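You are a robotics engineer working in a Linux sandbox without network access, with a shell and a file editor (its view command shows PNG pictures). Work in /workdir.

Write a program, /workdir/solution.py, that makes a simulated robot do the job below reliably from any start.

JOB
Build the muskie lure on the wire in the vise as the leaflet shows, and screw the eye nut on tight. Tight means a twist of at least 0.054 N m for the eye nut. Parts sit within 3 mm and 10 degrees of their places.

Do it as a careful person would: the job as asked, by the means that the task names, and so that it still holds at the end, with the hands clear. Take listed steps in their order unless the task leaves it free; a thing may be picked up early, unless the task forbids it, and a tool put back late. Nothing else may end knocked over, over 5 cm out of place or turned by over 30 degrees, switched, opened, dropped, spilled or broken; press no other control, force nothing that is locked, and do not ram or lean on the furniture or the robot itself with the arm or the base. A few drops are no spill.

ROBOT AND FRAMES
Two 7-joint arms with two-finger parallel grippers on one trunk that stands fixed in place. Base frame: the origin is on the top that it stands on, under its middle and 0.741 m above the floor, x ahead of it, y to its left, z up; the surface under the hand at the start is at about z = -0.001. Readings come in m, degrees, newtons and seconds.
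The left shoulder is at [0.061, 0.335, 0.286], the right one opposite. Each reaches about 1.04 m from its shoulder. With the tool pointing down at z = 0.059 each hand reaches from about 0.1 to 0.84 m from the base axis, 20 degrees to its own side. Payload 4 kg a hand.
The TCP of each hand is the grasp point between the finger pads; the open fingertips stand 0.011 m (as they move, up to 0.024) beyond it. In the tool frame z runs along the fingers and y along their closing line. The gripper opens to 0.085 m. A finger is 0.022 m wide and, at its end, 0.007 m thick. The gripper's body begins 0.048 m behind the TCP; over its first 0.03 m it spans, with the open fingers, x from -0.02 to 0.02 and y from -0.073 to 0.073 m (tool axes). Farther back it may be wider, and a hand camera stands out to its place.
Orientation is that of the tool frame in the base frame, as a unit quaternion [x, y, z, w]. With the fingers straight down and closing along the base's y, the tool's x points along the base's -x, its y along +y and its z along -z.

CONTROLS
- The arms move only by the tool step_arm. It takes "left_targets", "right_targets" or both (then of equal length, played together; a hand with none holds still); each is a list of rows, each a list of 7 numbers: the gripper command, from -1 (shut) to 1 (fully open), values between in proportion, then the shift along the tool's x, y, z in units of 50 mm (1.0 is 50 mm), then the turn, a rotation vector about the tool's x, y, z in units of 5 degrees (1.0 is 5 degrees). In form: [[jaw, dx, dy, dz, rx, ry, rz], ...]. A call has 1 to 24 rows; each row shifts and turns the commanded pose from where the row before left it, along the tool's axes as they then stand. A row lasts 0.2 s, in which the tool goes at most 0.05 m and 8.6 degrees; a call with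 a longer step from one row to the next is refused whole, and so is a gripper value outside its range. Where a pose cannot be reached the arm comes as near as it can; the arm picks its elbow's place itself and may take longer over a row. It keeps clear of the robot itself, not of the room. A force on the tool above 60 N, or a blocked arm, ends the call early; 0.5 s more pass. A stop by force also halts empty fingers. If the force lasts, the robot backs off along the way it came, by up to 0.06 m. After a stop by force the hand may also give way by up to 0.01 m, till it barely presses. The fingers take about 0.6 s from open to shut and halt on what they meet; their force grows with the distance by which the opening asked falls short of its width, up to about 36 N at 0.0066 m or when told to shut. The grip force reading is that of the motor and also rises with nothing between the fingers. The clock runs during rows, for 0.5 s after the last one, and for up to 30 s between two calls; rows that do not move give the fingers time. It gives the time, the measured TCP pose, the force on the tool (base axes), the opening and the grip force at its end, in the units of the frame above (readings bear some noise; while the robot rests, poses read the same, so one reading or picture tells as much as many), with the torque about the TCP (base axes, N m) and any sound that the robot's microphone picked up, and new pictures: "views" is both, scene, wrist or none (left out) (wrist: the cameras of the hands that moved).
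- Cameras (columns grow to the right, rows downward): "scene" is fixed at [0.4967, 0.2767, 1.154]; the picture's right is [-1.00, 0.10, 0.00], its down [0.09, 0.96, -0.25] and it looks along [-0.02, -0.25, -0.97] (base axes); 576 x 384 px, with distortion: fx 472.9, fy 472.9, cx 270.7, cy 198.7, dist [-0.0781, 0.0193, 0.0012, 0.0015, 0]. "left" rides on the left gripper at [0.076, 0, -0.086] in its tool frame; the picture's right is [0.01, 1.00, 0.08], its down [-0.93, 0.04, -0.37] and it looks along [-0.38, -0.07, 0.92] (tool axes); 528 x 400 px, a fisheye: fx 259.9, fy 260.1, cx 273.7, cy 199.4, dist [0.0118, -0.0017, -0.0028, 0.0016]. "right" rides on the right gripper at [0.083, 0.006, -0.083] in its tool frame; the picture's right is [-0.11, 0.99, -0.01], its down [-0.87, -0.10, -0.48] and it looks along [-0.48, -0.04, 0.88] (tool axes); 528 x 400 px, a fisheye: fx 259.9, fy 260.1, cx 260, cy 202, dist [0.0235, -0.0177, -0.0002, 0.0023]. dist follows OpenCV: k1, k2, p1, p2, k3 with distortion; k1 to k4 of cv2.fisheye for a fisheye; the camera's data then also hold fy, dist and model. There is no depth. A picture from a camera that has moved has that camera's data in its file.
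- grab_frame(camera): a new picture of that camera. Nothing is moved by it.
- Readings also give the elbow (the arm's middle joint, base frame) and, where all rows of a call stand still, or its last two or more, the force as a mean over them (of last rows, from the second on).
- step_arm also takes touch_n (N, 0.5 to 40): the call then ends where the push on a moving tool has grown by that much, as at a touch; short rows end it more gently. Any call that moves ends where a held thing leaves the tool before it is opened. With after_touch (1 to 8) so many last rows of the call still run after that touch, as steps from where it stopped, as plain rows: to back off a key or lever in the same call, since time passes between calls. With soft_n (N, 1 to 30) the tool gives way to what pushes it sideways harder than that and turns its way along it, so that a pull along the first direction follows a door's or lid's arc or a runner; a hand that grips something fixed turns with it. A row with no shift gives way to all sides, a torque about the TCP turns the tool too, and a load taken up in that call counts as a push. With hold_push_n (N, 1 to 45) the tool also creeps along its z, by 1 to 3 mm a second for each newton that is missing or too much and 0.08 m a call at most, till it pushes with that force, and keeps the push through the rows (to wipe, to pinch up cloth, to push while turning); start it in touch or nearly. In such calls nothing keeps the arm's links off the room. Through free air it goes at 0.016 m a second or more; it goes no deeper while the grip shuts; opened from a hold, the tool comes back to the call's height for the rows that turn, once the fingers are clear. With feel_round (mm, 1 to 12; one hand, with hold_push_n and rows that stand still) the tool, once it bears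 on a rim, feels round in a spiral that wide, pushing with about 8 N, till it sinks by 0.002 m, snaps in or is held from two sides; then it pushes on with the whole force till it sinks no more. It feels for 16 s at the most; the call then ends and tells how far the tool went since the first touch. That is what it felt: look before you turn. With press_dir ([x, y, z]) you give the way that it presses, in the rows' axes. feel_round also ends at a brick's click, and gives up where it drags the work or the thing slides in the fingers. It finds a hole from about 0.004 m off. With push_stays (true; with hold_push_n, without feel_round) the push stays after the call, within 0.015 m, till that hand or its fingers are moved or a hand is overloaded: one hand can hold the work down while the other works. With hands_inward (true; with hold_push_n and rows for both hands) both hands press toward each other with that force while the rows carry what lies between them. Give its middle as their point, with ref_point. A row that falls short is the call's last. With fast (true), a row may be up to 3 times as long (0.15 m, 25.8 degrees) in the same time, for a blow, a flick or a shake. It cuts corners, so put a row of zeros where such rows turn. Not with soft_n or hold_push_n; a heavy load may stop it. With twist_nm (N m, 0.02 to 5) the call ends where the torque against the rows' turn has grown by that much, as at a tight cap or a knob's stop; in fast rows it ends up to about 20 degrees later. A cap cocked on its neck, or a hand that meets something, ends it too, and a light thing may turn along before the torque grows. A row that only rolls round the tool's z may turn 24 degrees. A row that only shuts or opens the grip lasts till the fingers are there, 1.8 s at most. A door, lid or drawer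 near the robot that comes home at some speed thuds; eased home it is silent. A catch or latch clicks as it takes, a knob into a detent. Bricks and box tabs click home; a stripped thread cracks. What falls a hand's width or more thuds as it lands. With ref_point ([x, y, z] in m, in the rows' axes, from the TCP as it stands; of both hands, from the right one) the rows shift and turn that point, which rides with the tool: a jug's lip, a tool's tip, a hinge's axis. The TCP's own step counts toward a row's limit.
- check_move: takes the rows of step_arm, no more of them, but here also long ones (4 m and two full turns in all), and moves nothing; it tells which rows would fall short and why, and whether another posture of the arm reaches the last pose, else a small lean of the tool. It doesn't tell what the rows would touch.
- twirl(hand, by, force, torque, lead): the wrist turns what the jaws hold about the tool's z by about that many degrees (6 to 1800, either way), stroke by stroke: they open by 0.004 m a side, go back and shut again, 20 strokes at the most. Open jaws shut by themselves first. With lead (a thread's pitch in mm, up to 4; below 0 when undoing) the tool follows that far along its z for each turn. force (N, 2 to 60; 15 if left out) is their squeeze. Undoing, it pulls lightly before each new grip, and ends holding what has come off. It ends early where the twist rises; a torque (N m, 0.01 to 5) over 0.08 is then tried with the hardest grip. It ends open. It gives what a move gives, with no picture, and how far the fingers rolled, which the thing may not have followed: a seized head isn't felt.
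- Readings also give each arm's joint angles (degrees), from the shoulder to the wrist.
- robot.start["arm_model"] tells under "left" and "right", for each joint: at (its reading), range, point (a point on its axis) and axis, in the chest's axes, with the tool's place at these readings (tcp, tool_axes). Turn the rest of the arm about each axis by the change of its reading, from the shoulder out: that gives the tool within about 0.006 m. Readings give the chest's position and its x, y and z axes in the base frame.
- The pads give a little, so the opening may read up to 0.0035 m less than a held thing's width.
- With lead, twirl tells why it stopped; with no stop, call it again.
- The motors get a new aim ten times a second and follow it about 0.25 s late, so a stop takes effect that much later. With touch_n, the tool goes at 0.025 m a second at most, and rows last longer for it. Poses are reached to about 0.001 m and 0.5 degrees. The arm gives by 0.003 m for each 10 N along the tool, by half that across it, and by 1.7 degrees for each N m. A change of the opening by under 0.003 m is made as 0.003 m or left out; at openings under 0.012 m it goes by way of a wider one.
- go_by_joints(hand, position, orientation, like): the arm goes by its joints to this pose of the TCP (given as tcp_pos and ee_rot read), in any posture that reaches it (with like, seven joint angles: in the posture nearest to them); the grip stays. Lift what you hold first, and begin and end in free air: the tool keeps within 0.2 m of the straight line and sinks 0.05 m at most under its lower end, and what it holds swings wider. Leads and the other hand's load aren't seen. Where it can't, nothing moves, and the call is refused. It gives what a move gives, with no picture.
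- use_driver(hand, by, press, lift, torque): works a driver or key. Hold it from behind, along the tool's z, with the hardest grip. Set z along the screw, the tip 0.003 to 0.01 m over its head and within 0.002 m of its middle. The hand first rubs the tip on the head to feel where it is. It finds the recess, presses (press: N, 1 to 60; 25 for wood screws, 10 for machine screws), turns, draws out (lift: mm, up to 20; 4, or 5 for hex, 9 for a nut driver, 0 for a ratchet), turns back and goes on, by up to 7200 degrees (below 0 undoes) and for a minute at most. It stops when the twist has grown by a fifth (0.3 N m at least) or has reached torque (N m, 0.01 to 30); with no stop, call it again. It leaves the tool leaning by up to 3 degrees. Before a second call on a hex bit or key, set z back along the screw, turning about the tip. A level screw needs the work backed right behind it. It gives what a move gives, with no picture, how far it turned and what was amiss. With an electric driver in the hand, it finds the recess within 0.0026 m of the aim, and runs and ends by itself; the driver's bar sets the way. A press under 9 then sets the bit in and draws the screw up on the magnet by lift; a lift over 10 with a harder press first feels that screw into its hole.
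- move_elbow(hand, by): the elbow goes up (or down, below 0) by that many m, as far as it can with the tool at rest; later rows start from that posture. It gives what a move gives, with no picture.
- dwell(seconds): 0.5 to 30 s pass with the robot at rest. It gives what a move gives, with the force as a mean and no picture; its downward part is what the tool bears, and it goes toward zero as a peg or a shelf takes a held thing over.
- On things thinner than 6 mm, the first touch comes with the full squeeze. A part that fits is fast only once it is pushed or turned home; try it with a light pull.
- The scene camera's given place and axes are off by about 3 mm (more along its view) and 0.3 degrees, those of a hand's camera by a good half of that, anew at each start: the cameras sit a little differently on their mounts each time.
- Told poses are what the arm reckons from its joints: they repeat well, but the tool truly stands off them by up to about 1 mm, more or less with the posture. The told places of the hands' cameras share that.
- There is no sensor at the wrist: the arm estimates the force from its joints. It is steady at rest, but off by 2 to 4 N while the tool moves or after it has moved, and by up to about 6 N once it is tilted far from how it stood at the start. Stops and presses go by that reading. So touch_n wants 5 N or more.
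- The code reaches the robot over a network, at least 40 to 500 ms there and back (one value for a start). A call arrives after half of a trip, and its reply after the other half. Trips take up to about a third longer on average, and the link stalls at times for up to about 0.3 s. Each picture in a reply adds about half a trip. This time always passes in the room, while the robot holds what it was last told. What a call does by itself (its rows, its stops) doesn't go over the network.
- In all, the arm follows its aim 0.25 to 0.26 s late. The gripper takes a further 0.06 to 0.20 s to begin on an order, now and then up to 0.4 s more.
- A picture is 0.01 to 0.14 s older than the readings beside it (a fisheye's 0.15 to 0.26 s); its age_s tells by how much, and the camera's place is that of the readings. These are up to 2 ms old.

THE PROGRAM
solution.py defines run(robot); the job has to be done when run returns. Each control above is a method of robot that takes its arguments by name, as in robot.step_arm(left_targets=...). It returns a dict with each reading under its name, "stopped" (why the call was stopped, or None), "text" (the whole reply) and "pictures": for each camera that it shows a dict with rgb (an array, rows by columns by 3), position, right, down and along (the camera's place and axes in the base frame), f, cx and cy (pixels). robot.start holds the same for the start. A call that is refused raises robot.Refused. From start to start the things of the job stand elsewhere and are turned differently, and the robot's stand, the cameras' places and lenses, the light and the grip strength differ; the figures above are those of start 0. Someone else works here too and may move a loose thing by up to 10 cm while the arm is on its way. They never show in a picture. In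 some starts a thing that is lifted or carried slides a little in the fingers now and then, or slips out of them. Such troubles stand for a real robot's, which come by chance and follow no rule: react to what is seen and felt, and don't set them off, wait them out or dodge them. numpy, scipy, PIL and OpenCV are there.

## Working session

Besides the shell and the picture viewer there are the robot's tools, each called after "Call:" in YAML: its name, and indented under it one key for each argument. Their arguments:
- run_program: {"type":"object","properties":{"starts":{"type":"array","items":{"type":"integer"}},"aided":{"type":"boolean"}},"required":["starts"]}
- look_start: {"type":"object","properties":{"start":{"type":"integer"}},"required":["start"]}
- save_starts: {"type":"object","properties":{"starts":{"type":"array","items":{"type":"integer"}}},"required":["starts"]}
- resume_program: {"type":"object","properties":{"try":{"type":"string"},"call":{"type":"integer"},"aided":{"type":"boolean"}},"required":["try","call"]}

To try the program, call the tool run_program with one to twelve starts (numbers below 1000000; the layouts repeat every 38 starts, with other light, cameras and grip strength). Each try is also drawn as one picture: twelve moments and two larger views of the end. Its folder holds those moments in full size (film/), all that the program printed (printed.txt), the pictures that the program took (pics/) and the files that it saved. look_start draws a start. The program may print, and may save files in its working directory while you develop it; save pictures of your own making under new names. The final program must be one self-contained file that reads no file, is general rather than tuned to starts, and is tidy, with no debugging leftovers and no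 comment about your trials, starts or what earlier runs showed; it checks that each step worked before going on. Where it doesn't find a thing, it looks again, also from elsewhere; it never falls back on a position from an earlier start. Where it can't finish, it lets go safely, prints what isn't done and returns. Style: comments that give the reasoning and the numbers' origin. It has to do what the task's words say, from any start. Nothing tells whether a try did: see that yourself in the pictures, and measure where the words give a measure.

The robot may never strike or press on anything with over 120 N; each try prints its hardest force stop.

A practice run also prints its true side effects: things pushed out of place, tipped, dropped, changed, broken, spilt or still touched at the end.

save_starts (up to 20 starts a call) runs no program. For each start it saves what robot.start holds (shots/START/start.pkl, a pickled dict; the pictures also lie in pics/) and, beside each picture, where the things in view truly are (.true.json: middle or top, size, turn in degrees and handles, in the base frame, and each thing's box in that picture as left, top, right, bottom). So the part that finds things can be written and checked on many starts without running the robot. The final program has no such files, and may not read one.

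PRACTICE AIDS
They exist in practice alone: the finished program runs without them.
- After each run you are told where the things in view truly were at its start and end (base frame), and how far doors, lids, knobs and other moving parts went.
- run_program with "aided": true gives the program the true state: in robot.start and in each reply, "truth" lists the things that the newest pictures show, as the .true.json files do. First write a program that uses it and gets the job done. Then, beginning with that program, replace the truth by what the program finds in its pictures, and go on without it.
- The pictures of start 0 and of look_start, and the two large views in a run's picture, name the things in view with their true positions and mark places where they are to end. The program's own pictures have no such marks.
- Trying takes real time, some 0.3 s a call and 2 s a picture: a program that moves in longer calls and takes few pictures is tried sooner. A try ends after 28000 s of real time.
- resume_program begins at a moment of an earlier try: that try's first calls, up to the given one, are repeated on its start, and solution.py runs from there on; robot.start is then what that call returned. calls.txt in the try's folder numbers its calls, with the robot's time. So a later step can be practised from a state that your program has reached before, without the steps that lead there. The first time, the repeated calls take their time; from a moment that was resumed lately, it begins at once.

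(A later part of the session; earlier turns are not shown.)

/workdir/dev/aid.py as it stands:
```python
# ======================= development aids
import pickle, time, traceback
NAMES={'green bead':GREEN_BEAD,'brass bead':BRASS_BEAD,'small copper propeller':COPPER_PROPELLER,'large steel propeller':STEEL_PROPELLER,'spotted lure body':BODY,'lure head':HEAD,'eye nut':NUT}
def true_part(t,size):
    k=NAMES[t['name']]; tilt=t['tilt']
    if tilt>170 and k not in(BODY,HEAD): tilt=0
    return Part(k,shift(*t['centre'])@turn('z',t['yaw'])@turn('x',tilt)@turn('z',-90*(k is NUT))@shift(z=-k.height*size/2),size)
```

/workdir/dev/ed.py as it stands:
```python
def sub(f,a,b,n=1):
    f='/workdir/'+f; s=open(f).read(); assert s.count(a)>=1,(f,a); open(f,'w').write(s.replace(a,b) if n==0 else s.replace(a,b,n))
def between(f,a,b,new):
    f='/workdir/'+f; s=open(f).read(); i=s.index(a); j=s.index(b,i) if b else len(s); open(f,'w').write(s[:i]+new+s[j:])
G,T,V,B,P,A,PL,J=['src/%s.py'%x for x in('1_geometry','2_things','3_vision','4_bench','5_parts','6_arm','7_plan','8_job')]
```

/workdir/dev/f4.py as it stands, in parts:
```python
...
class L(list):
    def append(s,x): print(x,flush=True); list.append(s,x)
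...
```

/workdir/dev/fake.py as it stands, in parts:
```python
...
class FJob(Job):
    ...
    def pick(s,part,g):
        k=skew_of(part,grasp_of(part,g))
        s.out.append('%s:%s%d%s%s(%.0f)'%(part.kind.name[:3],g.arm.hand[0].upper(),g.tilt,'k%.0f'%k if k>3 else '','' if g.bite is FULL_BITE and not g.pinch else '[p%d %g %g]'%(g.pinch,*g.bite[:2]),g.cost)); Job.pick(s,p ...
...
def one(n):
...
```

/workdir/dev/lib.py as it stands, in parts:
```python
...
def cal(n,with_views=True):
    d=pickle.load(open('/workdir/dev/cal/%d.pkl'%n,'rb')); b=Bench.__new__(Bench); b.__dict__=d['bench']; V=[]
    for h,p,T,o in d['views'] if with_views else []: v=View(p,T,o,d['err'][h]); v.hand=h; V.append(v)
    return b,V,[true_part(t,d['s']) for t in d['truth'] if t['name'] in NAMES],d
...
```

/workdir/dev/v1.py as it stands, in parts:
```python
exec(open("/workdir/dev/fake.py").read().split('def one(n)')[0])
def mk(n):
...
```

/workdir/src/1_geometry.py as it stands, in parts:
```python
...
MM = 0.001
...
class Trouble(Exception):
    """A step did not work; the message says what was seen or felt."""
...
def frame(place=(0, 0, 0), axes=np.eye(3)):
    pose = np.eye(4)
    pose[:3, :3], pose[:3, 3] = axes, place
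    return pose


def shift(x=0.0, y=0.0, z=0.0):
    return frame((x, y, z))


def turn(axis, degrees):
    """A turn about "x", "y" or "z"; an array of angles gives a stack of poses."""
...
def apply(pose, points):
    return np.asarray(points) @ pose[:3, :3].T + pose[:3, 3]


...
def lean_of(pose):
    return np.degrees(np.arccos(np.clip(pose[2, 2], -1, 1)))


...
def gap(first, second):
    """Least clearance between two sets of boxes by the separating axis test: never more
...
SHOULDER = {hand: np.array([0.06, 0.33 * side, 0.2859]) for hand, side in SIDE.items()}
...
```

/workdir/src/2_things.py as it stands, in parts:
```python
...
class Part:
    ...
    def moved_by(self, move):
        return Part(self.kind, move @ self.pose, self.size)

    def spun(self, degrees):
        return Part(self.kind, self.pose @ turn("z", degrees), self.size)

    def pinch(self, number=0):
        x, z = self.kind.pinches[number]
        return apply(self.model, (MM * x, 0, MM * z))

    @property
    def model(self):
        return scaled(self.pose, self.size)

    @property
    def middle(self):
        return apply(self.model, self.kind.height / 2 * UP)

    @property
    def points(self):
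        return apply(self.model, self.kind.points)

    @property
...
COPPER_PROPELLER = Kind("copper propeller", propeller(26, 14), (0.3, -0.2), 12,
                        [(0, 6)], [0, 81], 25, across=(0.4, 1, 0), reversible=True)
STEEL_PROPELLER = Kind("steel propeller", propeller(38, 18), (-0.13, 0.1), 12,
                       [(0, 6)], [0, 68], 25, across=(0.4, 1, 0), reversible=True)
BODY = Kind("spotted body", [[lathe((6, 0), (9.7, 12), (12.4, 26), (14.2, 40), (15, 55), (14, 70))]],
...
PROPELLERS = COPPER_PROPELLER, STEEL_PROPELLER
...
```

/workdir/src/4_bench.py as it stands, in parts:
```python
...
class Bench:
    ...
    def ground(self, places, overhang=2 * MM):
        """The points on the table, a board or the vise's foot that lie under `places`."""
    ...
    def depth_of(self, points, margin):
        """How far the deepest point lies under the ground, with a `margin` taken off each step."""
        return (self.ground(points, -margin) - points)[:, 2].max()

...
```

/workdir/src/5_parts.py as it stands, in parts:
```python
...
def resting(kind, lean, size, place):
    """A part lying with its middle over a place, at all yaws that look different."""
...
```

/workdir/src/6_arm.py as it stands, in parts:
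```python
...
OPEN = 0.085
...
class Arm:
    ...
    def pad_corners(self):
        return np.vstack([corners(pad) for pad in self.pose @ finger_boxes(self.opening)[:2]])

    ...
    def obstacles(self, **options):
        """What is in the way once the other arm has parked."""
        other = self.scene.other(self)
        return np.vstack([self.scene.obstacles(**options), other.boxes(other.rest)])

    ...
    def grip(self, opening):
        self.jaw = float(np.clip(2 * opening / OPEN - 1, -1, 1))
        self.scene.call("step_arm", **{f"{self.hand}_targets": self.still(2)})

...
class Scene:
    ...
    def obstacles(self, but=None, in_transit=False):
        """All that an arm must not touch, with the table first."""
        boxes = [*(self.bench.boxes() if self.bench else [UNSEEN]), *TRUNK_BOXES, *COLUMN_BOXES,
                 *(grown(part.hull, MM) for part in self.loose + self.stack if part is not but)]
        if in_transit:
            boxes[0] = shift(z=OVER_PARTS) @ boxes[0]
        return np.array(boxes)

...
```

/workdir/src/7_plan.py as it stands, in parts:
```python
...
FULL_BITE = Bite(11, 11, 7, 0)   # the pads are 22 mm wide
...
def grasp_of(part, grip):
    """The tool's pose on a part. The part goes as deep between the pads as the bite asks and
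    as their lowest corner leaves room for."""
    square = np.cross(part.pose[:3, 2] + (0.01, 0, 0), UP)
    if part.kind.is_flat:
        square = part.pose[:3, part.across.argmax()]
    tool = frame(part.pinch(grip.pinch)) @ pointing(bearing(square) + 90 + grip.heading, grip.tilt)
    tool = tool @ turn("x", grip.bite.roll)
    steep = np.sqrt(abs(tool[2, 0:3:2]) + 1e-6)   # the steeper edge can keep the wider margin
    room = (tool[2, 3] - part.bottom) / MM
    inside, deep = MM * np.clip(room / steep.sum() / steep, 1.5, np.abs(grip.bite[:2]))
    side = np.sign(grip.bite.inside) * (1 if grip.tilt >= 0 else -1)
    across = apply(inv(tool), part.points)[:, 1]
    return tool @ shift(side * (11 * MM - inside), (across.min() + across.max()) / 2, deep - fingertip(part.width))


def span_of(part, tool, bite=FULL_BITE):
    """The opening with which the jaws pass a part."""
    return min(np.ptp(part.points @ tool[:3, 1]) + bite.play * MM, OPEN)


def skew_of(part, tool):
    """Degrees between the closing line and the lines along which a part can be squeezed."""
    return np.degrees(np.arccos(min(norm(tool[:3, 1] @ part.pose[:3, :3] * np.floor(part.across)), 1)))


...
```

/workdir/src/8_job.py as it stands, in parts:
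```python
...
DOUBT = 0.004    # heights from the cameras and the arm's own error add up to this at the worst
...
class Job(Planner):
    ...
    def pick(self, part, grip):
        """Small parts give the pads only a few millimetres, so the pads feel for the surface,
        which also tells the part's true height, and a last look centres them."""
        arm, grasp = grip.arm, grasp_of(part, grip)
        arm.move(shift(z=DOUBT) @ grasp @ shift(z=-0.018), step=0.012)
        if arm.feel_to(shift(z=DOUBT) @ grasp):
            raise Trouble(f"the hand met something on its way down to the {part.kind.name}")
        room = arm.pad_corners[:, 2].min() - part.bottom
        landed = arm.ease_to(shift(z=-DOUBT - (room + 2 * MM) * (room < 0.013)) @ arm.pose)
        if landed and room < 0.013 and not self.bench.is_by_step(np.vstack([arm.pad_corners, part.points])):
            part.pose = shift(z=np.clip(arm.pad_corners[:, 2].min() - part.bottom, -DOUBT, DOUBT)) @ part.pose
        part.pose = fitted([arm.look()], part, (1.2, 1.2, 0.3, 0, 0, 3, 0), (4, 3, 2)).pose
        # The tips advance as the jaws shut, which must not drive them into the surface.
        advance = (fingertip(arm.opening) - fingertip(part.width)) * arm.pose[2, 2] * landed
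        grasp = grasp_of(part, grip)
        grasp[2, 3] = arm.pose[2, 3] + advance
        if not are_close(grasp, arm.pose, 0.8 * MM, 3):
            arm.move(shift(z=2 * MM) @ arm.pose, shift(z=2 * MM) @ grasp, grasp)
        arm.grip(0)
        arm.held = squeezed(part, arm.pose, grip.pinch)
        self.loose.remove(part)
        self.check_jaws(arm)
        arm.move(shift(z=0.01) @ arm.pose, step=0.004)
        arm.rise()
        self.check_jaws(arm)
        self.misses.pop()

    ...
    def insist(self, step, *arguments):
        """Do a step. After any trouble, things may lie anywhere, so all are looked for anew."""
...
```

View /workdir/view/a.png

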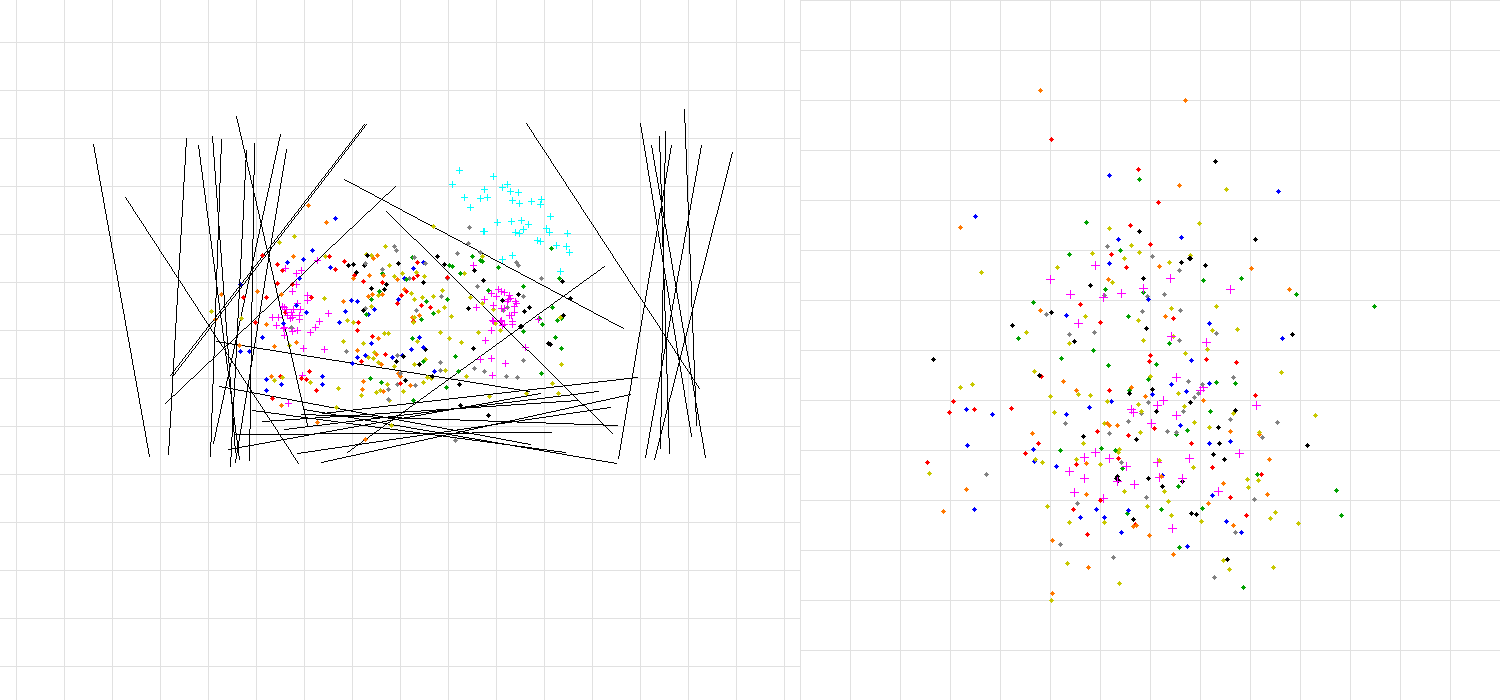

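```bash
cd /workdir/dev && grep -n "span_of\|squeezed\|skew_of\|\.across\|pinches\|\.pinch(" ../src/*.py | cut -c1-170; cat ../src/5_parts.py
```

```text
../src/2_things.py:34:    pinches: list       # (x, z) at which the pads take it; all but the first are for tight corners
../src/2_things.py:59:        return self.across[0] < 1
../src/2_things.py:82:        x, z = self.kind.pinches[number]
../src/2_things.py:116:        return np.array((1, 0.9, 0.9) if self.is_on_edge else self.kind.across)
../src/5_parts.py:130:    pivot = frame(held.pinch(), held.pose[:3, :3])
../src/7_plan.py:54:        square = part.pose[:3, part.across.argmax()]
../src/7_plan.py:55:    tool = frame(part.pinch(grip.pinch)) @ pointing(bearing(square) + 90 + grip.heading, grip.tilt)
../src/7_plan.py:65:def span_of(part, tool, bite=FULL_BITE):
../src/7_plan.py:70:def skew_of(part, tool):
../src/7_plan.py:71:    """Degrees between the closing line and the lines along which a part can be squeezed."""
../src/7_plan.py:72:    return np.degrees(np.arccos(min(norm(tool[:3, 1] @ part.pose[:3, :3] * np.floor(part.across)), 1)))
../src/7_plan.py:75:def squeezed(part, tool, pinch):
../src/7_plan.py:77:    across, part = part.across, part.moved_by(inv(tool))
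../src/7_plan.py:80:    return part.moved_by(frame(part.pinch(pinch) * (1, 0, 1), swing) @ frame(-part.pinch(pinch)))
../src/7_plan.py:120:        hand = np.vstack([hand_boxes(span_of(part, grasp, grip.bite)), finger_boxes(part.width)[:2]])
../src/7_plan.py:124:        cost += grip.bite.cost + 2 * (grip.pinch > 0) + skew_of(part, grasp) / (1 if part.is_on_edge else 6)
../src/7_plan.py:141:            laying = min(layings(squeezed(part, grasp_of(part, grip), grip.pinch)), default=[100])
../src/7_plan.py:145:        for pinch, bite in itertools.product(range(len(part.kind.pinches)), [FULL_BITE, *SMALL_BITES]):
../src/7_plan.py:153:        obstacles, hand = arm.obstacles(but=but), hand_boxes(span_of(held, np.eye(4)))
../src/7_plan.py:173:            held = squeezed(part, grasp, grip.pinch)
../src/7_plan.py:175:            if skew_of(part, grasp) < 20 and abs(tilt) < 95:
../src/7_plan.py:189:        bite = Bite(-5, 4, (span_of(propeller, goal.pose) - span_of(goal, goal.pose)) / MM + FULL_BITE.play, 0)
../src/8_job.py:39:        arm.grip(span_of(part, grasp_of(part, grip), grip.bite))
../src/8_job.py:73:        arm.held = squeezed(part, arm.pose, grip.pinch)
../src/8_job.py:218:            arm.grip(span_of(blade, blade.pose, grip.bite))
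../src/8_job.py:223:                arm.grip(span_of(blade, blade.pose, grip.bite._replace(play=1)))
../src/8_job.py:237:            grasp = frame(nut.pinch(), nut.pose[:3, :3]) @ pointing(heading, 0) @ shift(z=-0.018)


# ---------------------------------------------------------------- finding the parts
# By `likeness`, parts rate 0.5 to 0.9 from near by, and knots, bolts and shadows stay under 0.45.
# From farther off the two overlap between these bounds.
LIKE_ENOUGH, DOUBTFUL = 0.45, (0.28, 0.55)


def lattice(*lines):
    return np.stack(np.meshgrid(*lines, indexing="ij"), axis=-1)


def bore_shows(view, part, shifts):
    """From -1 to 1: whether a mouth of the bore that faces the camera is darker than its lip."""
    facing = part.pose[:3, 2] @ unit(view.eye - part.pose[:3, 3])
    mouth = apply(part.model @ shift(z=part.kind.height * (facing > 0)), lathe((4.5, 0), (0.5, 0))[::3])
    lip, hole = np.hsplit(sample(view.tints, view.project(mouth + shifts[:, None]))[..., 2], 2)
    return facing ** 4 * np.clip((lip - hole) / FAINT - 1, -1, 1).mean(axis=1)


def likeness(views, part, shifts=np.zeros((1, 3))):
    """How well a part fits the pictures at each of some small shifts, up to about 1: across its
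    outline the tint has to change towards the part's own, and there has to be an edge."""
    total, count = np.zeros(len(shifts)), 8   # a speck of a few pixels proves little
    tint = part.kind.tint
    trust = min(1.2 * norm(tint), 0.6)   # pale metal takes on the tint of what it mirrors
    for view, (group, inward) in itertools.product(views, zip(part.kind.shape, (1, -1))):
        points, _, normals = view.outline([group], part.model)
        if len(points):
            pixels = view.project(points + shifts[:, None])
            reach = inward * normals * np.clip(1.2 * MM * view.focal[0] / norm(points[0] - view.eye), 1.5, 2.5)
            across, along = (sample(view.tints, pixels - step) - sample(view.tints, pixels + step)
                             for step in (reach, reach[:, ::-1] * (1, -1)))
            towards = across[..., :2] @ unit(tint) / (norm(across[..., :2], axis=-1) + norm(tint) / 5)
            edge = across ** 2 @ (4, 4, 1) / ((across ** 2 + 4 * along ** 2) @ (4, 4, 1) + FAINT ** 2)
            total += (trust * towards + (1 - trust) * edge).sum(axis=1)
            total += 0.15 * len(points) * bore_shows(view, part, shifts)
            count += len(points)
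    return total / count


def likeliest(fits):
    return max(fits, key=lambda fit: fit[0], default=(0, None))


def fitted(views, part, spread, reaches):
    return Part(part.kind, fit_pose(views, part.kind.shape, part.pose, part.size, spread, reaches)[0], part.size)


def resting(kind, lean, size, place):
    """A part lying with its middle over a place, at all yaws that look different."""
    yaws = 1 if lean % 180 == 0 and not kind.is_flat else 180 if kind.reversible and lean % 90 == 0 else 360
    tipped = turn("x" if kind in PROPELLERS else "y", lean)
    for yaw in range(0, yaws, 15 if kind.length < 0.04 else 8):
        part = Part(kind, turn("z", yaw) @ tipped @ shift(z=-size * kind.height / 2), size)
        yield part.moved_by(frame(place - part.bottom * UP))


def polish(views, bench, part):
    """Likeness and part after fitting the outline. By a step, a part may lean on its edge."""
    level = fitted(views, part, (1.5, 1.5, 0, 0, 0, 6, 2), (3, 2, 2))
    fits = [(likeness(views, level)[0] - 0.15 * (bench.depth_of(level.points, 5 * MM) > 5 * MM), level)]
    if bench.is_by_step(part.points):
        for reaches in (4, 3), (3, 2):
            part = fitted(views, part, (2, 2, 2, 12, 12, 6, 1), reaches)
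            part = part.moved_by(shift(z=bench.depth_of(part.points, MM)))
        part = fitted(views, part, (1.5, 1.5, 0, 0, 0, 3, 1), (2, 2))
        fits.append((likeness(views, part)[0] - 0.02, part))   # more freedom always fits a little better
    return likeliest(fits)


def match(views, bench, kind, place):
    """Likeness and part for the best fit near a place, in the four nearest views that show it."""
    line = np.arange(-1, 1.01, 0.1) * max(0.015, kind.length / 3)
    place, fits = bench.ground(place), []
    shifts = bench.ground(place + lattice(line, line, [0]).reshape(-1, 3)) - place
    views = sorted((view for view in views if bench.shows(view, place[None])[0]),
                   key=lambda view: norm(view.eye - place))[:4]
    for lean in kind.rests:
        rough = []
        for part in resting(kind, lean, bench.size, place):
            scores = likeness(views, part, shifts)
            rough.append((scores.max(), part.moved_by(frame(shifts[scores.argmax()]))))
        score, part = polish(views, bench, likeliest(rough)[1])
        fits.append((score - 0.02 * kind.rests.index(lean), part))   # in doubt, it lies the usual way
    return likeliest(fits)


class Map:
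    """The views laid flat on the table, in cells of 2 mm: from its front edge, a quarter of a metre
    before the vise, to `back` behind the vise and `aside` beside it."""

    def __init__(self, views, bench, back, aside):
        self.views, self.bench, self.layers = views, bench, []
        cells = lattice(np.arange(-0.25, back, 0.002), np.arange(-aside, aside, 0.002), [0])
        self.places = bench.ground(apply(bench.middle, cells[:, :, 0]))
        lifted = self.places + 6 * MM * UP   # about the middle of the small parts
        for view in views:
            weight = np.float32(bench.shows(view, lifted) / norm(lifted - view.eye, axis=-1) ** 5)
            if weight.any():
                pixels = np.float32(view.project(lifted))
                tints = sample(view.tints, pixels)[..., :2]
                self.layers.append((view, pixels, tints - np.median(tints[weight > 0], axis=0), weight))

    def suspects(self, kind, known, count=7):
        """Small patches that have more of a part's tint than what is round them."""
        total, weights = 0, 1.0
        for view, pixels, tints, weight in self.layers:
            taken = cv2.dilate(view.cover(part.points for part in known), np.ones((5, 5)))
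            weight = weight * (1 - sample(taken, pixels))
            total, weights = total + weight * (tints @ np.float32(kind.tint)), weights + weight
        disc = cv2.getStructuringElement(cv2.MORPH_ELLIPSE, (21, 21) if kind.width > 20 else (13, 13))
        excess = cv2.morphologyEx(cv2.GaussianBlur(total / weights, (0, 0), 0.7), cv2.MORPH_TOPHAT, disc)
        excess = cv2.GaussianBlur(excess, (0, 0), kind.length / 0.008)
        peaks = excess == cv2.dilate(excess, np.ones((9, 9)))
        return self.places[peaks][np.argsort(-excess[peaks])[:count]]

    def candidates(self, kind, known):
        """Likeness and part for each fit away from the `known` parts, the likeliest first."""
        fits = [match(self.views, self.bench, kind, place) for place in self.suspects(kind, known)]
        hulls = [inv(grown(other.hull, 2 * MM)) for other in known]
        return sorted((fit for fit in fits if all(abs(apply(hull, fit[1].middle)).max() > 1 for hull in hulls)),
                      key=lambda fit: -fit[0])


def fit_in_hand(views, held):
    """The share of its outline that fits, and a held part as it now sits in the tool frame. It is
    free to slide between the pads, and the nut's round eye also to roll. The pads hide most of
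    the outline, so an end that faces the camera is fitted along with it."""
    pivot = frame(held.pinch(), held.pose[:3, :3])
    sight = unit(apply(inv(views[-1].tool), views[-1].eye) - held.middle)
    facing = held.pose[:3, 2] @ sight
    shape = held.kind.shape + held.kind.face(facing > 0) * int(abs(facing) > 0.6)
    length = sum(len(view.outline(shape, view.tool @ held.model)[0]) for view in views)
    rolls, play = ((0, 5, -5, 10, -10, 15, -15), 4) if held.kind is NUT else ((0,), 1.5)

    def fit(slide, roll):
        start = frame(MM * slide * np.cross(sight, (0, 1, 0))) @ pivot @ turn("x", roll)

        def part_at(by):
            return held.moved_by(moved(start, by) @ inv(pivot))

        by, share = fit_outlines(lambda by: [(view, shape, view.tool @ part_at(by).model) for view in views],
                                 (1.2, 0.4, 1.2, play, 2, play), (5, 4, 3, 2))
        # It mostly stays as it was taken, and a short outline finds edges in any background.
        return share - (abs(slide) / 100 + abs(roll) / 1000) * (1 + 80 / (1 + length)), part_at(by)

    return likeliest(fit(slide, roll) for slide in (0, 2, -2, 4, -4, 7, -7, 10, -10) for roll in rolls)


def fit_lure(views, bench, stack):
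    """The share of their outlines that fits, and how far the vise and the parts on its wire are
    seen from where they were thought to be."""
    sights = []
    for view in views:
        for part in sorted(stack, key=lambda part: norm(part.middle - view.eye)):
            sights.append((view, part.kind.shape, part.model))
            view = view.without(part)
        sights.append((view, VISE_SHAPE, scaled(bench.vise, bench.size)))
    by, share = fit_outlines(lambda by: [(view, shape, frame(MM * by) @ model) for view, shape, model in sights],
                             (1.2, 1.2, 1.5), (6, 4, 3, 2))
    return share, MM * by


def fit_on_wire(views, part, others):
    """How plainly a part shows in its place on the wire, and the part at the yaw that it has there."""
    for other in others:
        views = [view.without(other) if other.pose[2, 3] > part.pose[2, 3] else view for view in views]
    shifts = MM * lattice((-1, 0, 1), (-1, 0, 1), (-2, 0, 2)).reshape(-1, 3)
    part = max((part.spun(yaw) for yaw in range(0, 180 if part.kind.is_flat else 1, 5)),
               key=lambda spun: likeness(views, spun, shifts).max())
    pose, _, share = fit_pose(views, part.kind.shape + part.kind.face(upper=True), part.pose, part.size,
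                              (1, 1, 1, 0, 0, 4, 0), (5, 3, 2))
    score = (2 * share + likeness(views, Part(part.kind, pose, part.size))[0]) / 3
    return score, part.spun(turn_between(part.pose, pose)[2])
```

```bash
cd /workdir/dev && cat > e.py <<'EOF'
from ed import *
sub(T,'''    @property
    def across(self):
        return np.array((1, 0.9, 0.9) if self.is_on_edge else self.kind.across)

''','')
sub(T,'''    @property
    def model(self):''','''    def ledge(self, pinch):
        """How high over its foot the pads land: at the top of a propeller's hub, that is on the blades."""
        return 8 * MM * (pinch > 0 and self.kind in PROPELLERS and not self.is_on_edge)

    def across(self, pinch=0):
        return np.array((1, 0.9, 0.9) if self.is_on_edge else (1, 1, 0) if self.ledge(pinch) else self.kind.across)

    @property
    def model(self):''')
sub(T,"[(0, 6)], [0, 81]","[(0, 6), (0, 11)], [0, 81]")
sub(T,"[(0, 6)], [0, 68]","[(0, 6), (0, 11)], [0, 68]")
sub(PL,"part.across.argmax()","part.across().argmax()")
sub(PL,"room = (tool[2, 3] - part.bottom) / MM","room = (tool[2, 3] - part.bottom - part.ledge(grip.pinch)) / MM")
sub(PL,'''def span_of(part, tool, bite=FULL_BITE):
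    """The opening with which the jaws pass a part."""
    return min(np.ptp(part.points @ tool[:3, 1]) + bite.play * MM, OPEN)
''','''def span_of(part, tool, bite=FULL_BITE, pinch=0):
    """The opening with which the jaws pass a part."""
    return min((part.width if part.ledge(pinch) else np.ptp(part.points @ tool[:3, 1])) + bite.play * MM, OPEN)
''')
sub(PL,"def skew_of(part, tool):","def skew_of(part, tool, pinch=0):")
sub(PL,"np.floor(part.across)","np.floor(part.across(pinch))")
sub(PL,"across, part = part.across, ","across, part = part.across(pinch), ")
sub(PL,"span_of(part, grasp, grip.bite))","span_of(part, grasp, grip.bite, grip.pinch))")
sub(PL,'''        cost += grip.bite.cost + 2 * (grip.pinch > 0) + skew_of(part, grasp) / (1 if part.is_on_edge else 6)
''','''        cost += grip.bite.cost + 2 * (grip.pinch > 0) + part.ledge(grip.pinch) / MM
        # Upright pads turn a part that lies askew into line, but the corners of tilted ones shove it away.
        skew = skew_of(part, grasp, grip.pinch)
        cost += skew / (1 if part.is_on_edge else 6) + abs(grip.tilt) / 8 * (skew > 20)
''')
sub(J,"span_of(part, grasp_of(part, grip), grip.bite)","span_of(part, grasp_of(part, grip), grip.bite, grip.pinch)")
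sub(J,'''        room = arm.pad_corners[:, 2].min() - part.bottom
''','''        surface = part.bottom + part.ledge(grip.pinch)
        room = arm.pad_corners[:, 2].min() - surface
''')
sub(J,"arm.pad_corners[:, 2].min() - part.bottom, -DOUBT","arm.pad_corners[:, 2].min() - surface, -DOUBT")
sub('dev/fake.py',"k=skew_of(part,grasp_of(part,g))","k=skew_of(part,grasp_of(part,g),g.pinch)")
EOF
python3 e.py && python3 fake.py 6 15 4 32 && cat > syn.py <<'EOF'
exec(open("/workdir/dev/fake.py").read().split("if __name__")[0])
_survey=FJob.survey
def survey(s):
    g=np.random.default_rng(SEED); _survey(s); b=s.bench; placed=[]
    m=int(g.integers(38)); b2,_,P,d=cal(m,False); s.loose=[]
    for p in P:
        lean=min(p.kind.rests,key=lambda l:abs(l-lean_of(p.pose))); xy=apply(inv(b2.middle),p.middle)[:2]
        for t in range(400):
            pl=b.ground(apply(b.middle,(*(xy+g.normal(size=2)*(.012+t*.0004)),0))); q=next(resting(p.kind,lean,b.size,pl)); q=q.moved_by(frame(pl)@turn('z',g.uniform(0,360))@frame(-pl))
            if gap((shift(z=.003)@q.hull)[None],s.obstacles()[1:])>.002 and b.depth_of(q.points,0)<.001 and min(norm((pl-S)[:2]) for S in SHOULDER.values())<.98: break
        s.loose.append(q)
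    s.out.append('m%d'%m)
FJob.survey=survey
_aside=FJob.move_aside
def aside(s,p):
    try: _aside(s,p)
    except Trouble as e: raise Trouble('%s lean%.0f at %s base %s'%(e,lean_of(p.pose),(apply(inv(s.bench.vise),p.middle)*1e3).round().astype(int),p.middle[:2].round(2)))
FJob.move_aside=aside
def syn(seed):
    global SEED; SEED=seed
    try: return '%d L'%seed+one(seed%38)
    except Exception: return '%d CRASH!! '%seed+traceback.format_exc()[-400:]
if __name__=='__main__':
    from multiprocessing import Pool
    cv2.setNumThreads(1); a=[int(a) for a in sys.argv[1:]]
    for x in Pool(2).imap(syn,range(*a) if len(a)==2 else a): print(x,flush=True)
EOF
nohup python3 syn.py 0 114 > syn1.txt 2>&1 &
```

```text
6 | gre:R-44(5) cop:R53[p1 11 11](20)> cop:L44(8)f50 S53 bra:L44(5) spo:R12(4)f50 bra:L57(5) red:R44(5) ste:L12(4) S0 eye:R25(8) S-44 S53 v4 T615 cpu42 
15 | gre:L44(6)f50 cop:L53[p1 11 11](16)> cop:R44(6) S57 bra:L53(4) spo:L-44(3) bra:L25(2) red:L35(2) ste:L25(2) S0 eye:L12(1)> eye:L44(4) S-44 S0 v4 T671 cpu68 
4 cop:L-25[p1 11 11](12)> red:L-12(2)> | gre:R61(4) cop:R0(1)> cop:R57(5) S-44 bra:R44(5) spo:R53(4) bra:L25(3) red:R25(2) ste:L12(4) S0 eye:L57(5) S-44 S0 v4 T684 cpu77 
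32 cop:R0k34[p0 2.5 2.5](14)> | gre:L0(1)> gre:L57(3) cop:L61(7) S-44 bra:L53(5) spo:L44(4) bra:R25(3) red:R25(3) ste:L-12(4) S0 eye:L57(7) S-44 S0 v4 T655 cpu56 
```

```bash
cd /workdir && cat dev/build.sh dev/rec.py && cat > dev/short.py <<'EOF'
def _short(self):
    self.survey(); self.insist(self.make_room)
    for number in range(2): self.insist(self.put_on, number)
Job.build=_short
EOF
dev/build.sh dev/aid.py dev/rec.py dev/short.py
```

```text
#!/bin/sh
# usage: build.sh [extra files]  -> solution.py
cd /workdir && cat src/[0-9]_*.py "$@" > solution.py
# ---- recorder
_LOG=open('log.pkl','wb')
def note(tag,x): pickle.dump((tag,x),_LOG); _LOG.flush()
_call=Scene.call
Job.wanted=None
_OWN=set(dir(Job))-{'call','build','insist'}
def call(s,control,**k):
    try: r=_call(s,control,**k)
    except s.robot.Refused as e: print('  %.0f refused'%s.readings['time'],str(e)[:60],np.round(k.get('like',[])).astype(int)); raise
    who='/'.join(dict.fromkeys(f.name for f in traceback.extract_stack() if f.name in _OWN))
    note('call',dict(who=who,control=control,args=k,reply=r,held={h:(a.held.kind.name,a.held.pose) for h,a in s.arms.items() if a.held},wanted=s.wanted and (s.wanted.kind.name,s.wanted.pose.copy()),nstack=len(s.stack),loose=[(p.kind.name,p.pose) for p in s.loose],stack=[(p.kind.name,p.pose) for p in s.stack],jaw={h:a.jaw for h,a in s.arms.items()},vise=s.bench and s.bench.vise))
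    odd={a:b for a,b in r.items() if 'out of reach' in a or a in('heard',) or (a=='stopped' and b)}
    if control=='twirl': s.rolled=getattr(s,'rolled',[])+[int(r['fingers rolled'])]+['S']*bool(r['stopped']); odd={} if 'torque asked' in str(odd) else odd
    if odd: print('  %.0f'%r['time'],who.split('/')[-1],str(odd)[:110])
    return r
Scene.call=call
def wrap(name,before=None,after=None):
    f=getattr(Job,name)
    def g(s,*a):
        if before: before(s,*a)
        r=f(s,*a)
        if after: after(s,r,*a)
        return r
    setattr(Job,name,g)
def _surveyed(s,r):
    note('bench',dict(bench=s.bench.__dict__,err={h:a.mount_error for h,a in s.arms.items()}))
    print('survey %.0f'%s.readings['time'],'size %.3f table %.4f'%(s.bench.size,s.bench.table),'vise',s.bench.vise[:2,3].round(4),'%.1f'%bearing(s.bench.vise[:3,0]),[k.name for k in s.missing()])
wrap('survey',lambda s:note('start',s.robot.start),_surveyed)
wrap('approach',lambda s,p,g:setattr(s,'wanted',p),lambda s,r,p,g:r or print('  replan',p.kind.name))
wrap('pick',lambda s,p,g:print('%.0f'%s.readings['time'],p.kind.name[:5],g.arm.hand[0],g.tilt,'' if g.bite is FULL_BITE and not g.pinch else (g.pinch,*g.bite[:2]),'c%.0f'%g.cost))
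wrap('set_down',None,lambda s,r,a:print('   laid, lean %.0f'%lean_of(s.loose[-1].pose)))
wrap('tighten',None,lambda s,r:print('%.0f'%s.readings['time'],'rolled',sum(x for x in s.rolled if x!='S'),s.rolled[-5:]))
def _aimed(s,tip,arm,views):
    k=(tip[2]-(arm.pose@arm.held.pose)[2,3])*1e3
    if k>-8: print('   sunk %.1f'%k)
wrap('take_aim',None,_aimed)
wrap('blade_grip',None,lambda s,r,p,g:print('   askew %.0f'%s.askew(s.stack.index(p)),r[0] and r[0].tilt))
```

Call:
run_program:
  starts: [158,196,44,82,167,53,156,146]
  aided: true

```text
start 158: the program ran to its end; ended at 315 s after 170 calls; force stops 0; side effects: none; picture: runs/037_start158/film.png
truly, at the start (base frame, m): green bead middle [0.64, -0.107, 0.0], turned 10.0 degrees; small copper propeller middle [0.999, -0.07, -0.001], turned -110.0 degrees; brass bead middle [0.683, 0.051, -0.002], turned -92.0 degrees; spotted lure body middle [0.629, 0.119, 0.029], turned 90.0 degrees; brass bead middle [0.584, -0.043, -0.002], turned -115.0 degrees; lure head middle [0.712, 0.0, 0.008], turned -93.0 degrees; large steel propeller middle [0.396, 0.003, 0.014], turned -172.0 degrees; eye nut middle [0.553, -0.118, -0.002], turned 83.0 degrees; lure leaflet middle [0.411, -0.302, 0.12], turned 163.0 degrees; peg board middle [0.408, 0.036, 0.015], turned -173.0 degrees
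truly, at the end (base frame, m): green bead middle [0.625, 0.013, 0.044], turned 13.0 degrees; small copper propeller middle [0.625, 0.014, 0.057], turned 170.0 degrees; brass bead middle [0.683, 0.051, -0.002], turned -92.0 degrees; spotted lure body middle [0.629, 0.119, 0.029], turned 90.0 degrees; brass bead middle [0.584, -0.043, -0.002], turned -115.0 degrees; lure head middle [0.712, 0.0, 0.008], turned -93.0 degrees; large steel propeller middle [0.396, 0.003, 0.014], turned -172.0 degrees; eye nut middle [0.553, -0.118, -0.002], turned 83.0 degrees
survey 82 size 1.033 table -0.0063 vise [0.6235 0.0132] 170.7 []
123 green r -44  c5
191 coppe r 57 (1, 11, 11) c20
   laid, lean 0
269 coppe l 44  c7
The lure is built and its eye nut is tight.

start 196: the program ran to its end; ended at 331 s after 174 calls; force stops 0; side effects: none; picture: runs/037_start196/film.png
truly, at the start (base frame, m): green bead middle [0.64, -0.107, 0.0], turned 10.0 degrees; small copper propeller middle [0.999, -0.07, -0.001], turned -110.0 degrees; brass bead middle [0.683, 0.051, -0.002], turned -92.0 degrees; spotted lure body middle [0.629, 0.119, 0.029], turned 90.0 degrees; brass bead middle [0.584, -0.043, -0.002], turned -115.0 degrees; lure head middle [0.712, 0.0, 0.008], turned -93.0 degrees; large steel propeller middle [0.396, 0.003, 0.014], turned -172.0 degrees; eye nut middle [0.553, -0.118, -0.002], turned 83.0 degrees; lure leaflet middle [0.411, -0.302, 0.12], turned 163.0 degrees
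truly, at the end (base frame, m): green bead middle [0.625, 0.013, 0.044], turned -6.0 degrees; small copper propeller middle [0.625, 0.014, 0.057], turned 175.0 degrees; brass bead middle [0.683, 0.051, -0.002], turned -92.0 degrees; spotted lure body middle [0.629, 0.119, 0.029], turned 90.0 degrees; brass bead middle [0.584, -0.043, -0.002], turned -115.0 degrees; lure head middle [0.712, 0.0, 0.008], turned -93.0 degrees; large steel propeller middle [0.396, 0.003, 0.014], turned -172.0 degrees; eye nut middle [0.553, -0.118, -0.002], turned 83.0 degrees
survey 82 size 1.035 table -0.0074 vise [0.6251 0.0139] 170.7 []
124 green r -44  c5
191 coppe r 57 (1, 11, 11) c22
   laid, lean 0
270 coppe l 53  c6
The lure is built and its eye nut is tight.

start 44: the program ran to its end; ended at 449 s after 215 calls; force stops 0; side effects: none; picture: runs/037_start44/film.png
truly, at the start (base frame, m): green bead middle [0.64, -0.107, 0.0], turned 10.0 degrees; small copper propeller middle [0.999, -0.07, -0.001], turned -110.0 degrees; spotted lure body middle [0.629, 0.119, 0.029], turned 90.0 degrees; lure head middle [0.712, 0.0, 0.008], turned -93.0 degrees; large steel propeller middle [0.396, 0.003, 0.014], turned -172.0 degrees; eye nut middle [0.553, -0.118, -0.002], turned 83.0 degrees; lure leaflet middle [0.411, -0.302, 0.12], turned 163.0 degrees; peg board middle [0.408, 0.036, 0.015], turned -173.0 degrees
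truly, at the end (base frame, m): green bead middle [0.625, 0.013, 0.044], turned 12.0 degrees; small copper propeller middle [0.625, 0.014, 0.057], turned -9.0 degrees; brass bead middle [0.683, 0.051, -0.002], turned -92.0 degrees; spotted lure body middle [0.629, 0.119, 0.029], turned 90.0 degrees; brass bead middle [0.584, -0.043, -0.002], turned -115.0 degrees; lure head middle [0.712, 0.0, 0.008], turned -93.0 degrees; large steel propeller middle [0.396, 0.003, 0.014], turned -172.0 degrees; eye nut middle [0.553, -0.118, -0.002], turned 83.0 degrees
survey 83 size 1.040 table -0.0102 vise [0.6236 0.0139] 170.6 []
124 green r -44  c5
191 coppe r 57 (1, 11, 11) c20
  208 pick {'stopped': 'stopped in row 5 (right hand): the held thing left the tool; the commanded pose is now the measur
At 208 s: the right arm was stopped: stopped in row 5 (right hand): the held thing left the tool; the commanded pose is now the measured one.
  replan copper propeller
326 coppe r 61 (1, 11, 11) c32
  341 refused it found no way there; nothing moved [ 12  49  -6  80  88  -7 -55]
  341 refused it found no way there; nothing moved [  9  45  -3  86 100 -27 -50]
   laid, lean 0
397 coppe l 57  c6
The lure is built and its eye nut is tight.

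start 82: the program ran to its end; ended at 502 s after 232 calls; force stops 0; side effects: none; picture: runs/037_start82/film.png
truly, at the start (base frame, m): green bead middle [0.64, -0.107, 0.0], turned 10.0 degrees; small copper propeller middle [0.999, -0.07, -0.001], turned -110.0 degrees; spotted lure body middle [0.629, 0.119, 0.029], turned 90.0 degrees; brass bead middle [0.584, -0.043, -0.002], turned -115.0 degrees; lure head middle [0.712, 0.0, 0.008], turned -93.0 degrees; large steel propeller middle [0.396, 0.003, 0.014], turned -172.0 degrees; eye nut middle [0.553, -0.118, -0.002], turned 83.0 degrees; peg board middle [0.408, 0.036, 0.015], turned -173.0 degrees; lure leaflet middle [0.411, -0.302, 0.12], turned 163.0 degrees
truly, at the end (base frame, m): green bead middle [0.625, 0.014, 0.044], turned -28.0 degrees; small copper propeller middle [0.625, 0.014, 0.057], turned 177.0 degrees; brass bead middle [0.683, 0.051, -0.002], turned -92.0 degrees; spotted lure body middle [0.629, 0.119, 0.029], turned 90.0 degrees; brass bead middle [0.584, -0.043, -0.002], turned -115.0 degrees; lure head middle [0.712, 0.0, 0.008], turned -93.0 degrees; large steel propeller middle [0.396, 0.003, 0.014], turned -172.0 degrees; eye nut middle [0.553, -0.118, -0.002], turned 83.0 degrees
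survey 92 size 1.036 table -0.0090 vise [0.6243 0.0154] 170.7 []
At 138 s: the green bead is not where it was seen.
  222 refused it found no way there; nothing moved [ -3  36  -1  48  73   1 -24]
238 green r 44  c6
319 coppe r 57 (1, 11, 11) c21
   laid, lean 0
  replan copper propeller
416 coppe l 57  c6
   sunk 2.6
   sunk 2.4
The lure is built and its eye nut is tight.

start 167: the program ran to its end; ended at 334 s after 172 calls; force stops 0; side effects: none; picture: runs/037_start167/film.png
truly, at the start (base frame, m): green bead middle [0.568, 0.044, 0.007], turned 84.0 degrees; small copper propeller middle [1.019, 0.22, 0.006], turned 119.0 degrees; spotted lure body middle [0.55, 0.276, 0.034], turned -164.0 degrees; lure head middle [0.591, 0.139, 0.014], turned 17.0 degrees; large steel propeller middle [0.708, 0.086, 0.006], turned 19.0 degrees; eye nut middle [0.768, 0.35, 0.005], turned 74.0 degrees; lure leaflet middle [0.363, -0.175, 0.129], turned -174.0 degrees; peg board middle [0.433, 0.079, 0.02], turned -124.0 degrees
truly, at the end (base frame, m): small copper propeller middle [0.641, 0.199, 0.061], turned 9.0 degrees; spotted lure body middle [0.55, 0.276, 0.034], turned -164.0 degrees; lure head middle [0.591, 0.139, 0.014], turned 17.0 degrees; large steel propeller middle [0.708, 0.086, 0.006], turned 19.0 degrees; eye nut middle [0.768, 0.35, 0.005], turned 74.0 degrees; end porch window middle [0.515, -0.528, 0.934], turned to 0.0 degrees (shut 0.0, open 80.0)
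truly, parts that move: end porch window turns from 0 (shut) to 80 (open) degrees: 0 at the start, 0 to 0 on the way, 0 at the end
survey 82 size 0.983 table -0.0007 vise [0.6404 0.2003] 14.7 []
122 green r 44  c6
197 coppe l 53 (1, 11, 11) c16
   laid, lean 0
275 coppe r 57  c5
The lure is built and its eye nut is tight.

start 53: the program ran to its end; ended at 740 s after 322 calls; force stops 0; side effects: none; picture: runs/037_start53/film.png
truly, at the start (base frame, m): green bead middle [0.568, 0.044, 0.007], turned 84.0 degrees; small copper propeller middle [1.019, 0.22, 0.006], turned 119.0 degrees; brass bead middle [0.655, 0.337, 0.005], turned -29.0 degrees; spotted lure body middle [0.55, 0.276, 0.034], turned -164.0 degrees; lure head middle [0.591, 0.139, 0.014], turned 17.0 degrees; large steel propeller middle [0.708, 0.086, 0.006], turned 19.0 degrees; eye nut middle [0.768, 0.35, 0.005], turned 74.0 degrees; lure leaflet middle [0.363, -0.175, 0.129], turned -174.0 degrees; peg board middle [0.433, 0.079, 0.02], turned -124.0 degrees
truly, at the end (base frame, m): green bead middle [0.64, 0.199, 0.048], turned 139.0 degrees; small copper propeller middle [0.64, 0.199, 0.061], turned -165.0 degrees; brass bead middle [0.655, 0.337, 0.005], turned -29.0 degrees; spotted lure body middle [0.55, 0.276, 0.034], turned -164.0 degrees; brass bead middle [0.636, 0.075, 0.005], turned 154.0 degrees; lure head middle [0.591, 0.139, 0.014], turned 17.0 degrees; large steel propeller middle [0.708, 0.086, 0.006], turned 19.0 degrees; eye nut middle [0.768, 0.35, 0.005], turned 74.0 degrees; end porch window middle [0.515, -0.528, 0.934], turned to 0.0 degrees (shut 0.0, open 80.0)
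truly, parts that move: end porch window turns from 0 (shut) to 80 (open) degrees: 0 at the start, 0 to 0 on the way, 0 at the end
survey 74 size 0.982 table -0.0006 vise [0.6402 0.1998] 14.8 []
114 green l 44  c6
188 coppe l 53 (1, 11, 11) c16
  225 set_down {'stopped': 'stopped in row 3 (left hand): the held thing left the tool; the commanded pose is now the measure
At 225 s: the left arm was stopped: stopped in row 3 (left hand): the held thing left the tool; the commanded pose is now the measured one.
  replan copper propeller
353 coppe l -25 (0, 11, 3) c29
   laid, lean 0
  replan copper propeller
446 coppe r 44  c7
  477 hover {'stopped': 'stopped (right hand): the held thing left the tool; the commanded pose is now the measured one', 
At 477 s: the right arm was stopped: stopped (right hand): the held thing left the tool; the commanded pose is now the measured one.
570 coppe r 57  c5
  586 hover {'stopped': 'stopped (right hand): the held thing left the tool; the commanded pose is now the measured one', 
At 586 s: the right arm was stopped: stopped (right hand): the held thing left the tool; the commanded pose is now the measured one.
676 coppe l 44  c6
The lure is built and its eye nut is tight.

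start 156: the program ran to its end; ended at 492 s after 248 calls; force stops 0; side effects: none; picture: runs/037_start156/film.png
truly, at the start (base frame, m): green bead middle [0.611, -0.293, 0.003], turned 111.0 degrees; small copper propeller middle [0.338, -0.16, 0.002], turned 131.0 degrees; brass bead middle [0.061, -0.159, 0.014], turned 15.0 degrees; spotted lure body middle [0.228, -0.025, 0.029], turned -4.0 degrees; brass bead middle [0.494, -0.07, 0.001], turned -174.0 degrees; lure head middle [0.251, -0.223, 0.01], turned 104.0 degrees; large steel propeller middle [0.413, -0.097, 0.002], turned -90.0 degrees; eye nut middle [0.349, -0.061, 0.001], turned -79.0 degrees; lure leaflet middle [0.59, 0.059, 0.133], turned -7.0 degrees
truly, at the end (base frame, m): green bead middle [0.29, -0.181, 0.042], turned 169.0 degrees; small copper propeller middle [0.29, -0.181, 0.054], turned -15.0 degrees; spotted lure body middle [0.228, -0.025, 0.029], turned -4.0 degrees; brass bead middle [0.494, -0.07, 0.001], turned -174.0 degrees; lure head middle [0.283, 0.057, 0.01], turned 120.0 degrees; large steel propeller middle [0.413, -0.097, 0.002], turned -90.0 degrees; eye nut middle [0.349, -0.061, 0.001], turned -79.0 degrees; end porch window middle [0.738, 0.405, 0.93], turned to 0.0 degrees (shut 0.0, open 80.0)
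truly, parts that move: end porch window turns from 0 (shut) to 80 (open) degrees: 0 at the start, 0 to 0 on the way, 0 at the end
survey 99 size 0.941 table -0.0041 vise [ 0.2905 -0.1807] 167.1 []
149 red h l -12  c2
   laid, lean 0
207 coppe l -25 (1, 11, 11) c12
   laid, lean 0
266 green r 57  c4
At 338 s: the copper propeller is not where it was seen.
444 coppe l 35  c10
The lure is built and its eye nut is tight.

start 146: the program ran to its end; ended at 318 s after 169 calls; force stops 0; side effects: none; picture: runs/037_start146/film.png
truly, at the start (base frame, m): green bead middle [0.251, -0.215, 0.006], turned 96.0 degrees; small copper propeller middle [0.273, 0.128, 0.01], turned 67.0 degrees; brass bead middle [0.156, 0.092, 0.004], turned -148.0 degrees; spotted lure body middle [0.313, -0.139, 0.048], turned -17.0 degrees; brass bead middle [0.164, -0.241, 0.004], turned 33.0 degrees; lure head middle [0.398, 0.394, 0.014], turned -176.0 degrees; large steel propeller middle [0.205, 0.007, 0.005], turned -86.0 degrees; eye nut middle [0.309, 0.366, 0.004], turned 149.0 degrees; peg board middle [0.316, 0.254, 0.01], turned -99.0 degrees; lure leaflet middle [0.625, -0.2, 0.126], turned -88.0 degrees; peg board middle [0.333, -0.139, 0.02], turned -124.0 degrees
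truly, at the end (base frame, m): green bead middle [0.284, 0.081, 0.048], turned 132.0 degrees; small copper propeller middle [0.285, 0.081, 0.061], turned -98.0 degrees; brass bead middle [0.156, 0.092, 0.004], turned -148.0 degrees; spotted lure body middle [0.313, -0.139, 0.048], turned -17.0 degrees; brass bead middle [0.164, -0.241, 0.004], turned 33.0 degrees; lure head middle [0.398, 0.394, 0.014], turned -176.0 degrees; large steel propeller middle [0.205, 0.007, 0.005], turned -86.0 degrees; eye nut middle [0.309, 0.366, 0.004], turned 149.0 degrees
survey 97 size 0.992 table -0.0014 vise [0.2846 0.0812] 81.2 []
144 coppe r -25 (1, 11, 11) c12
   laid, lean 0
196 green r 61  c9
267 coppe l -44  c7
The lure is built and its eye nut is tight.
```

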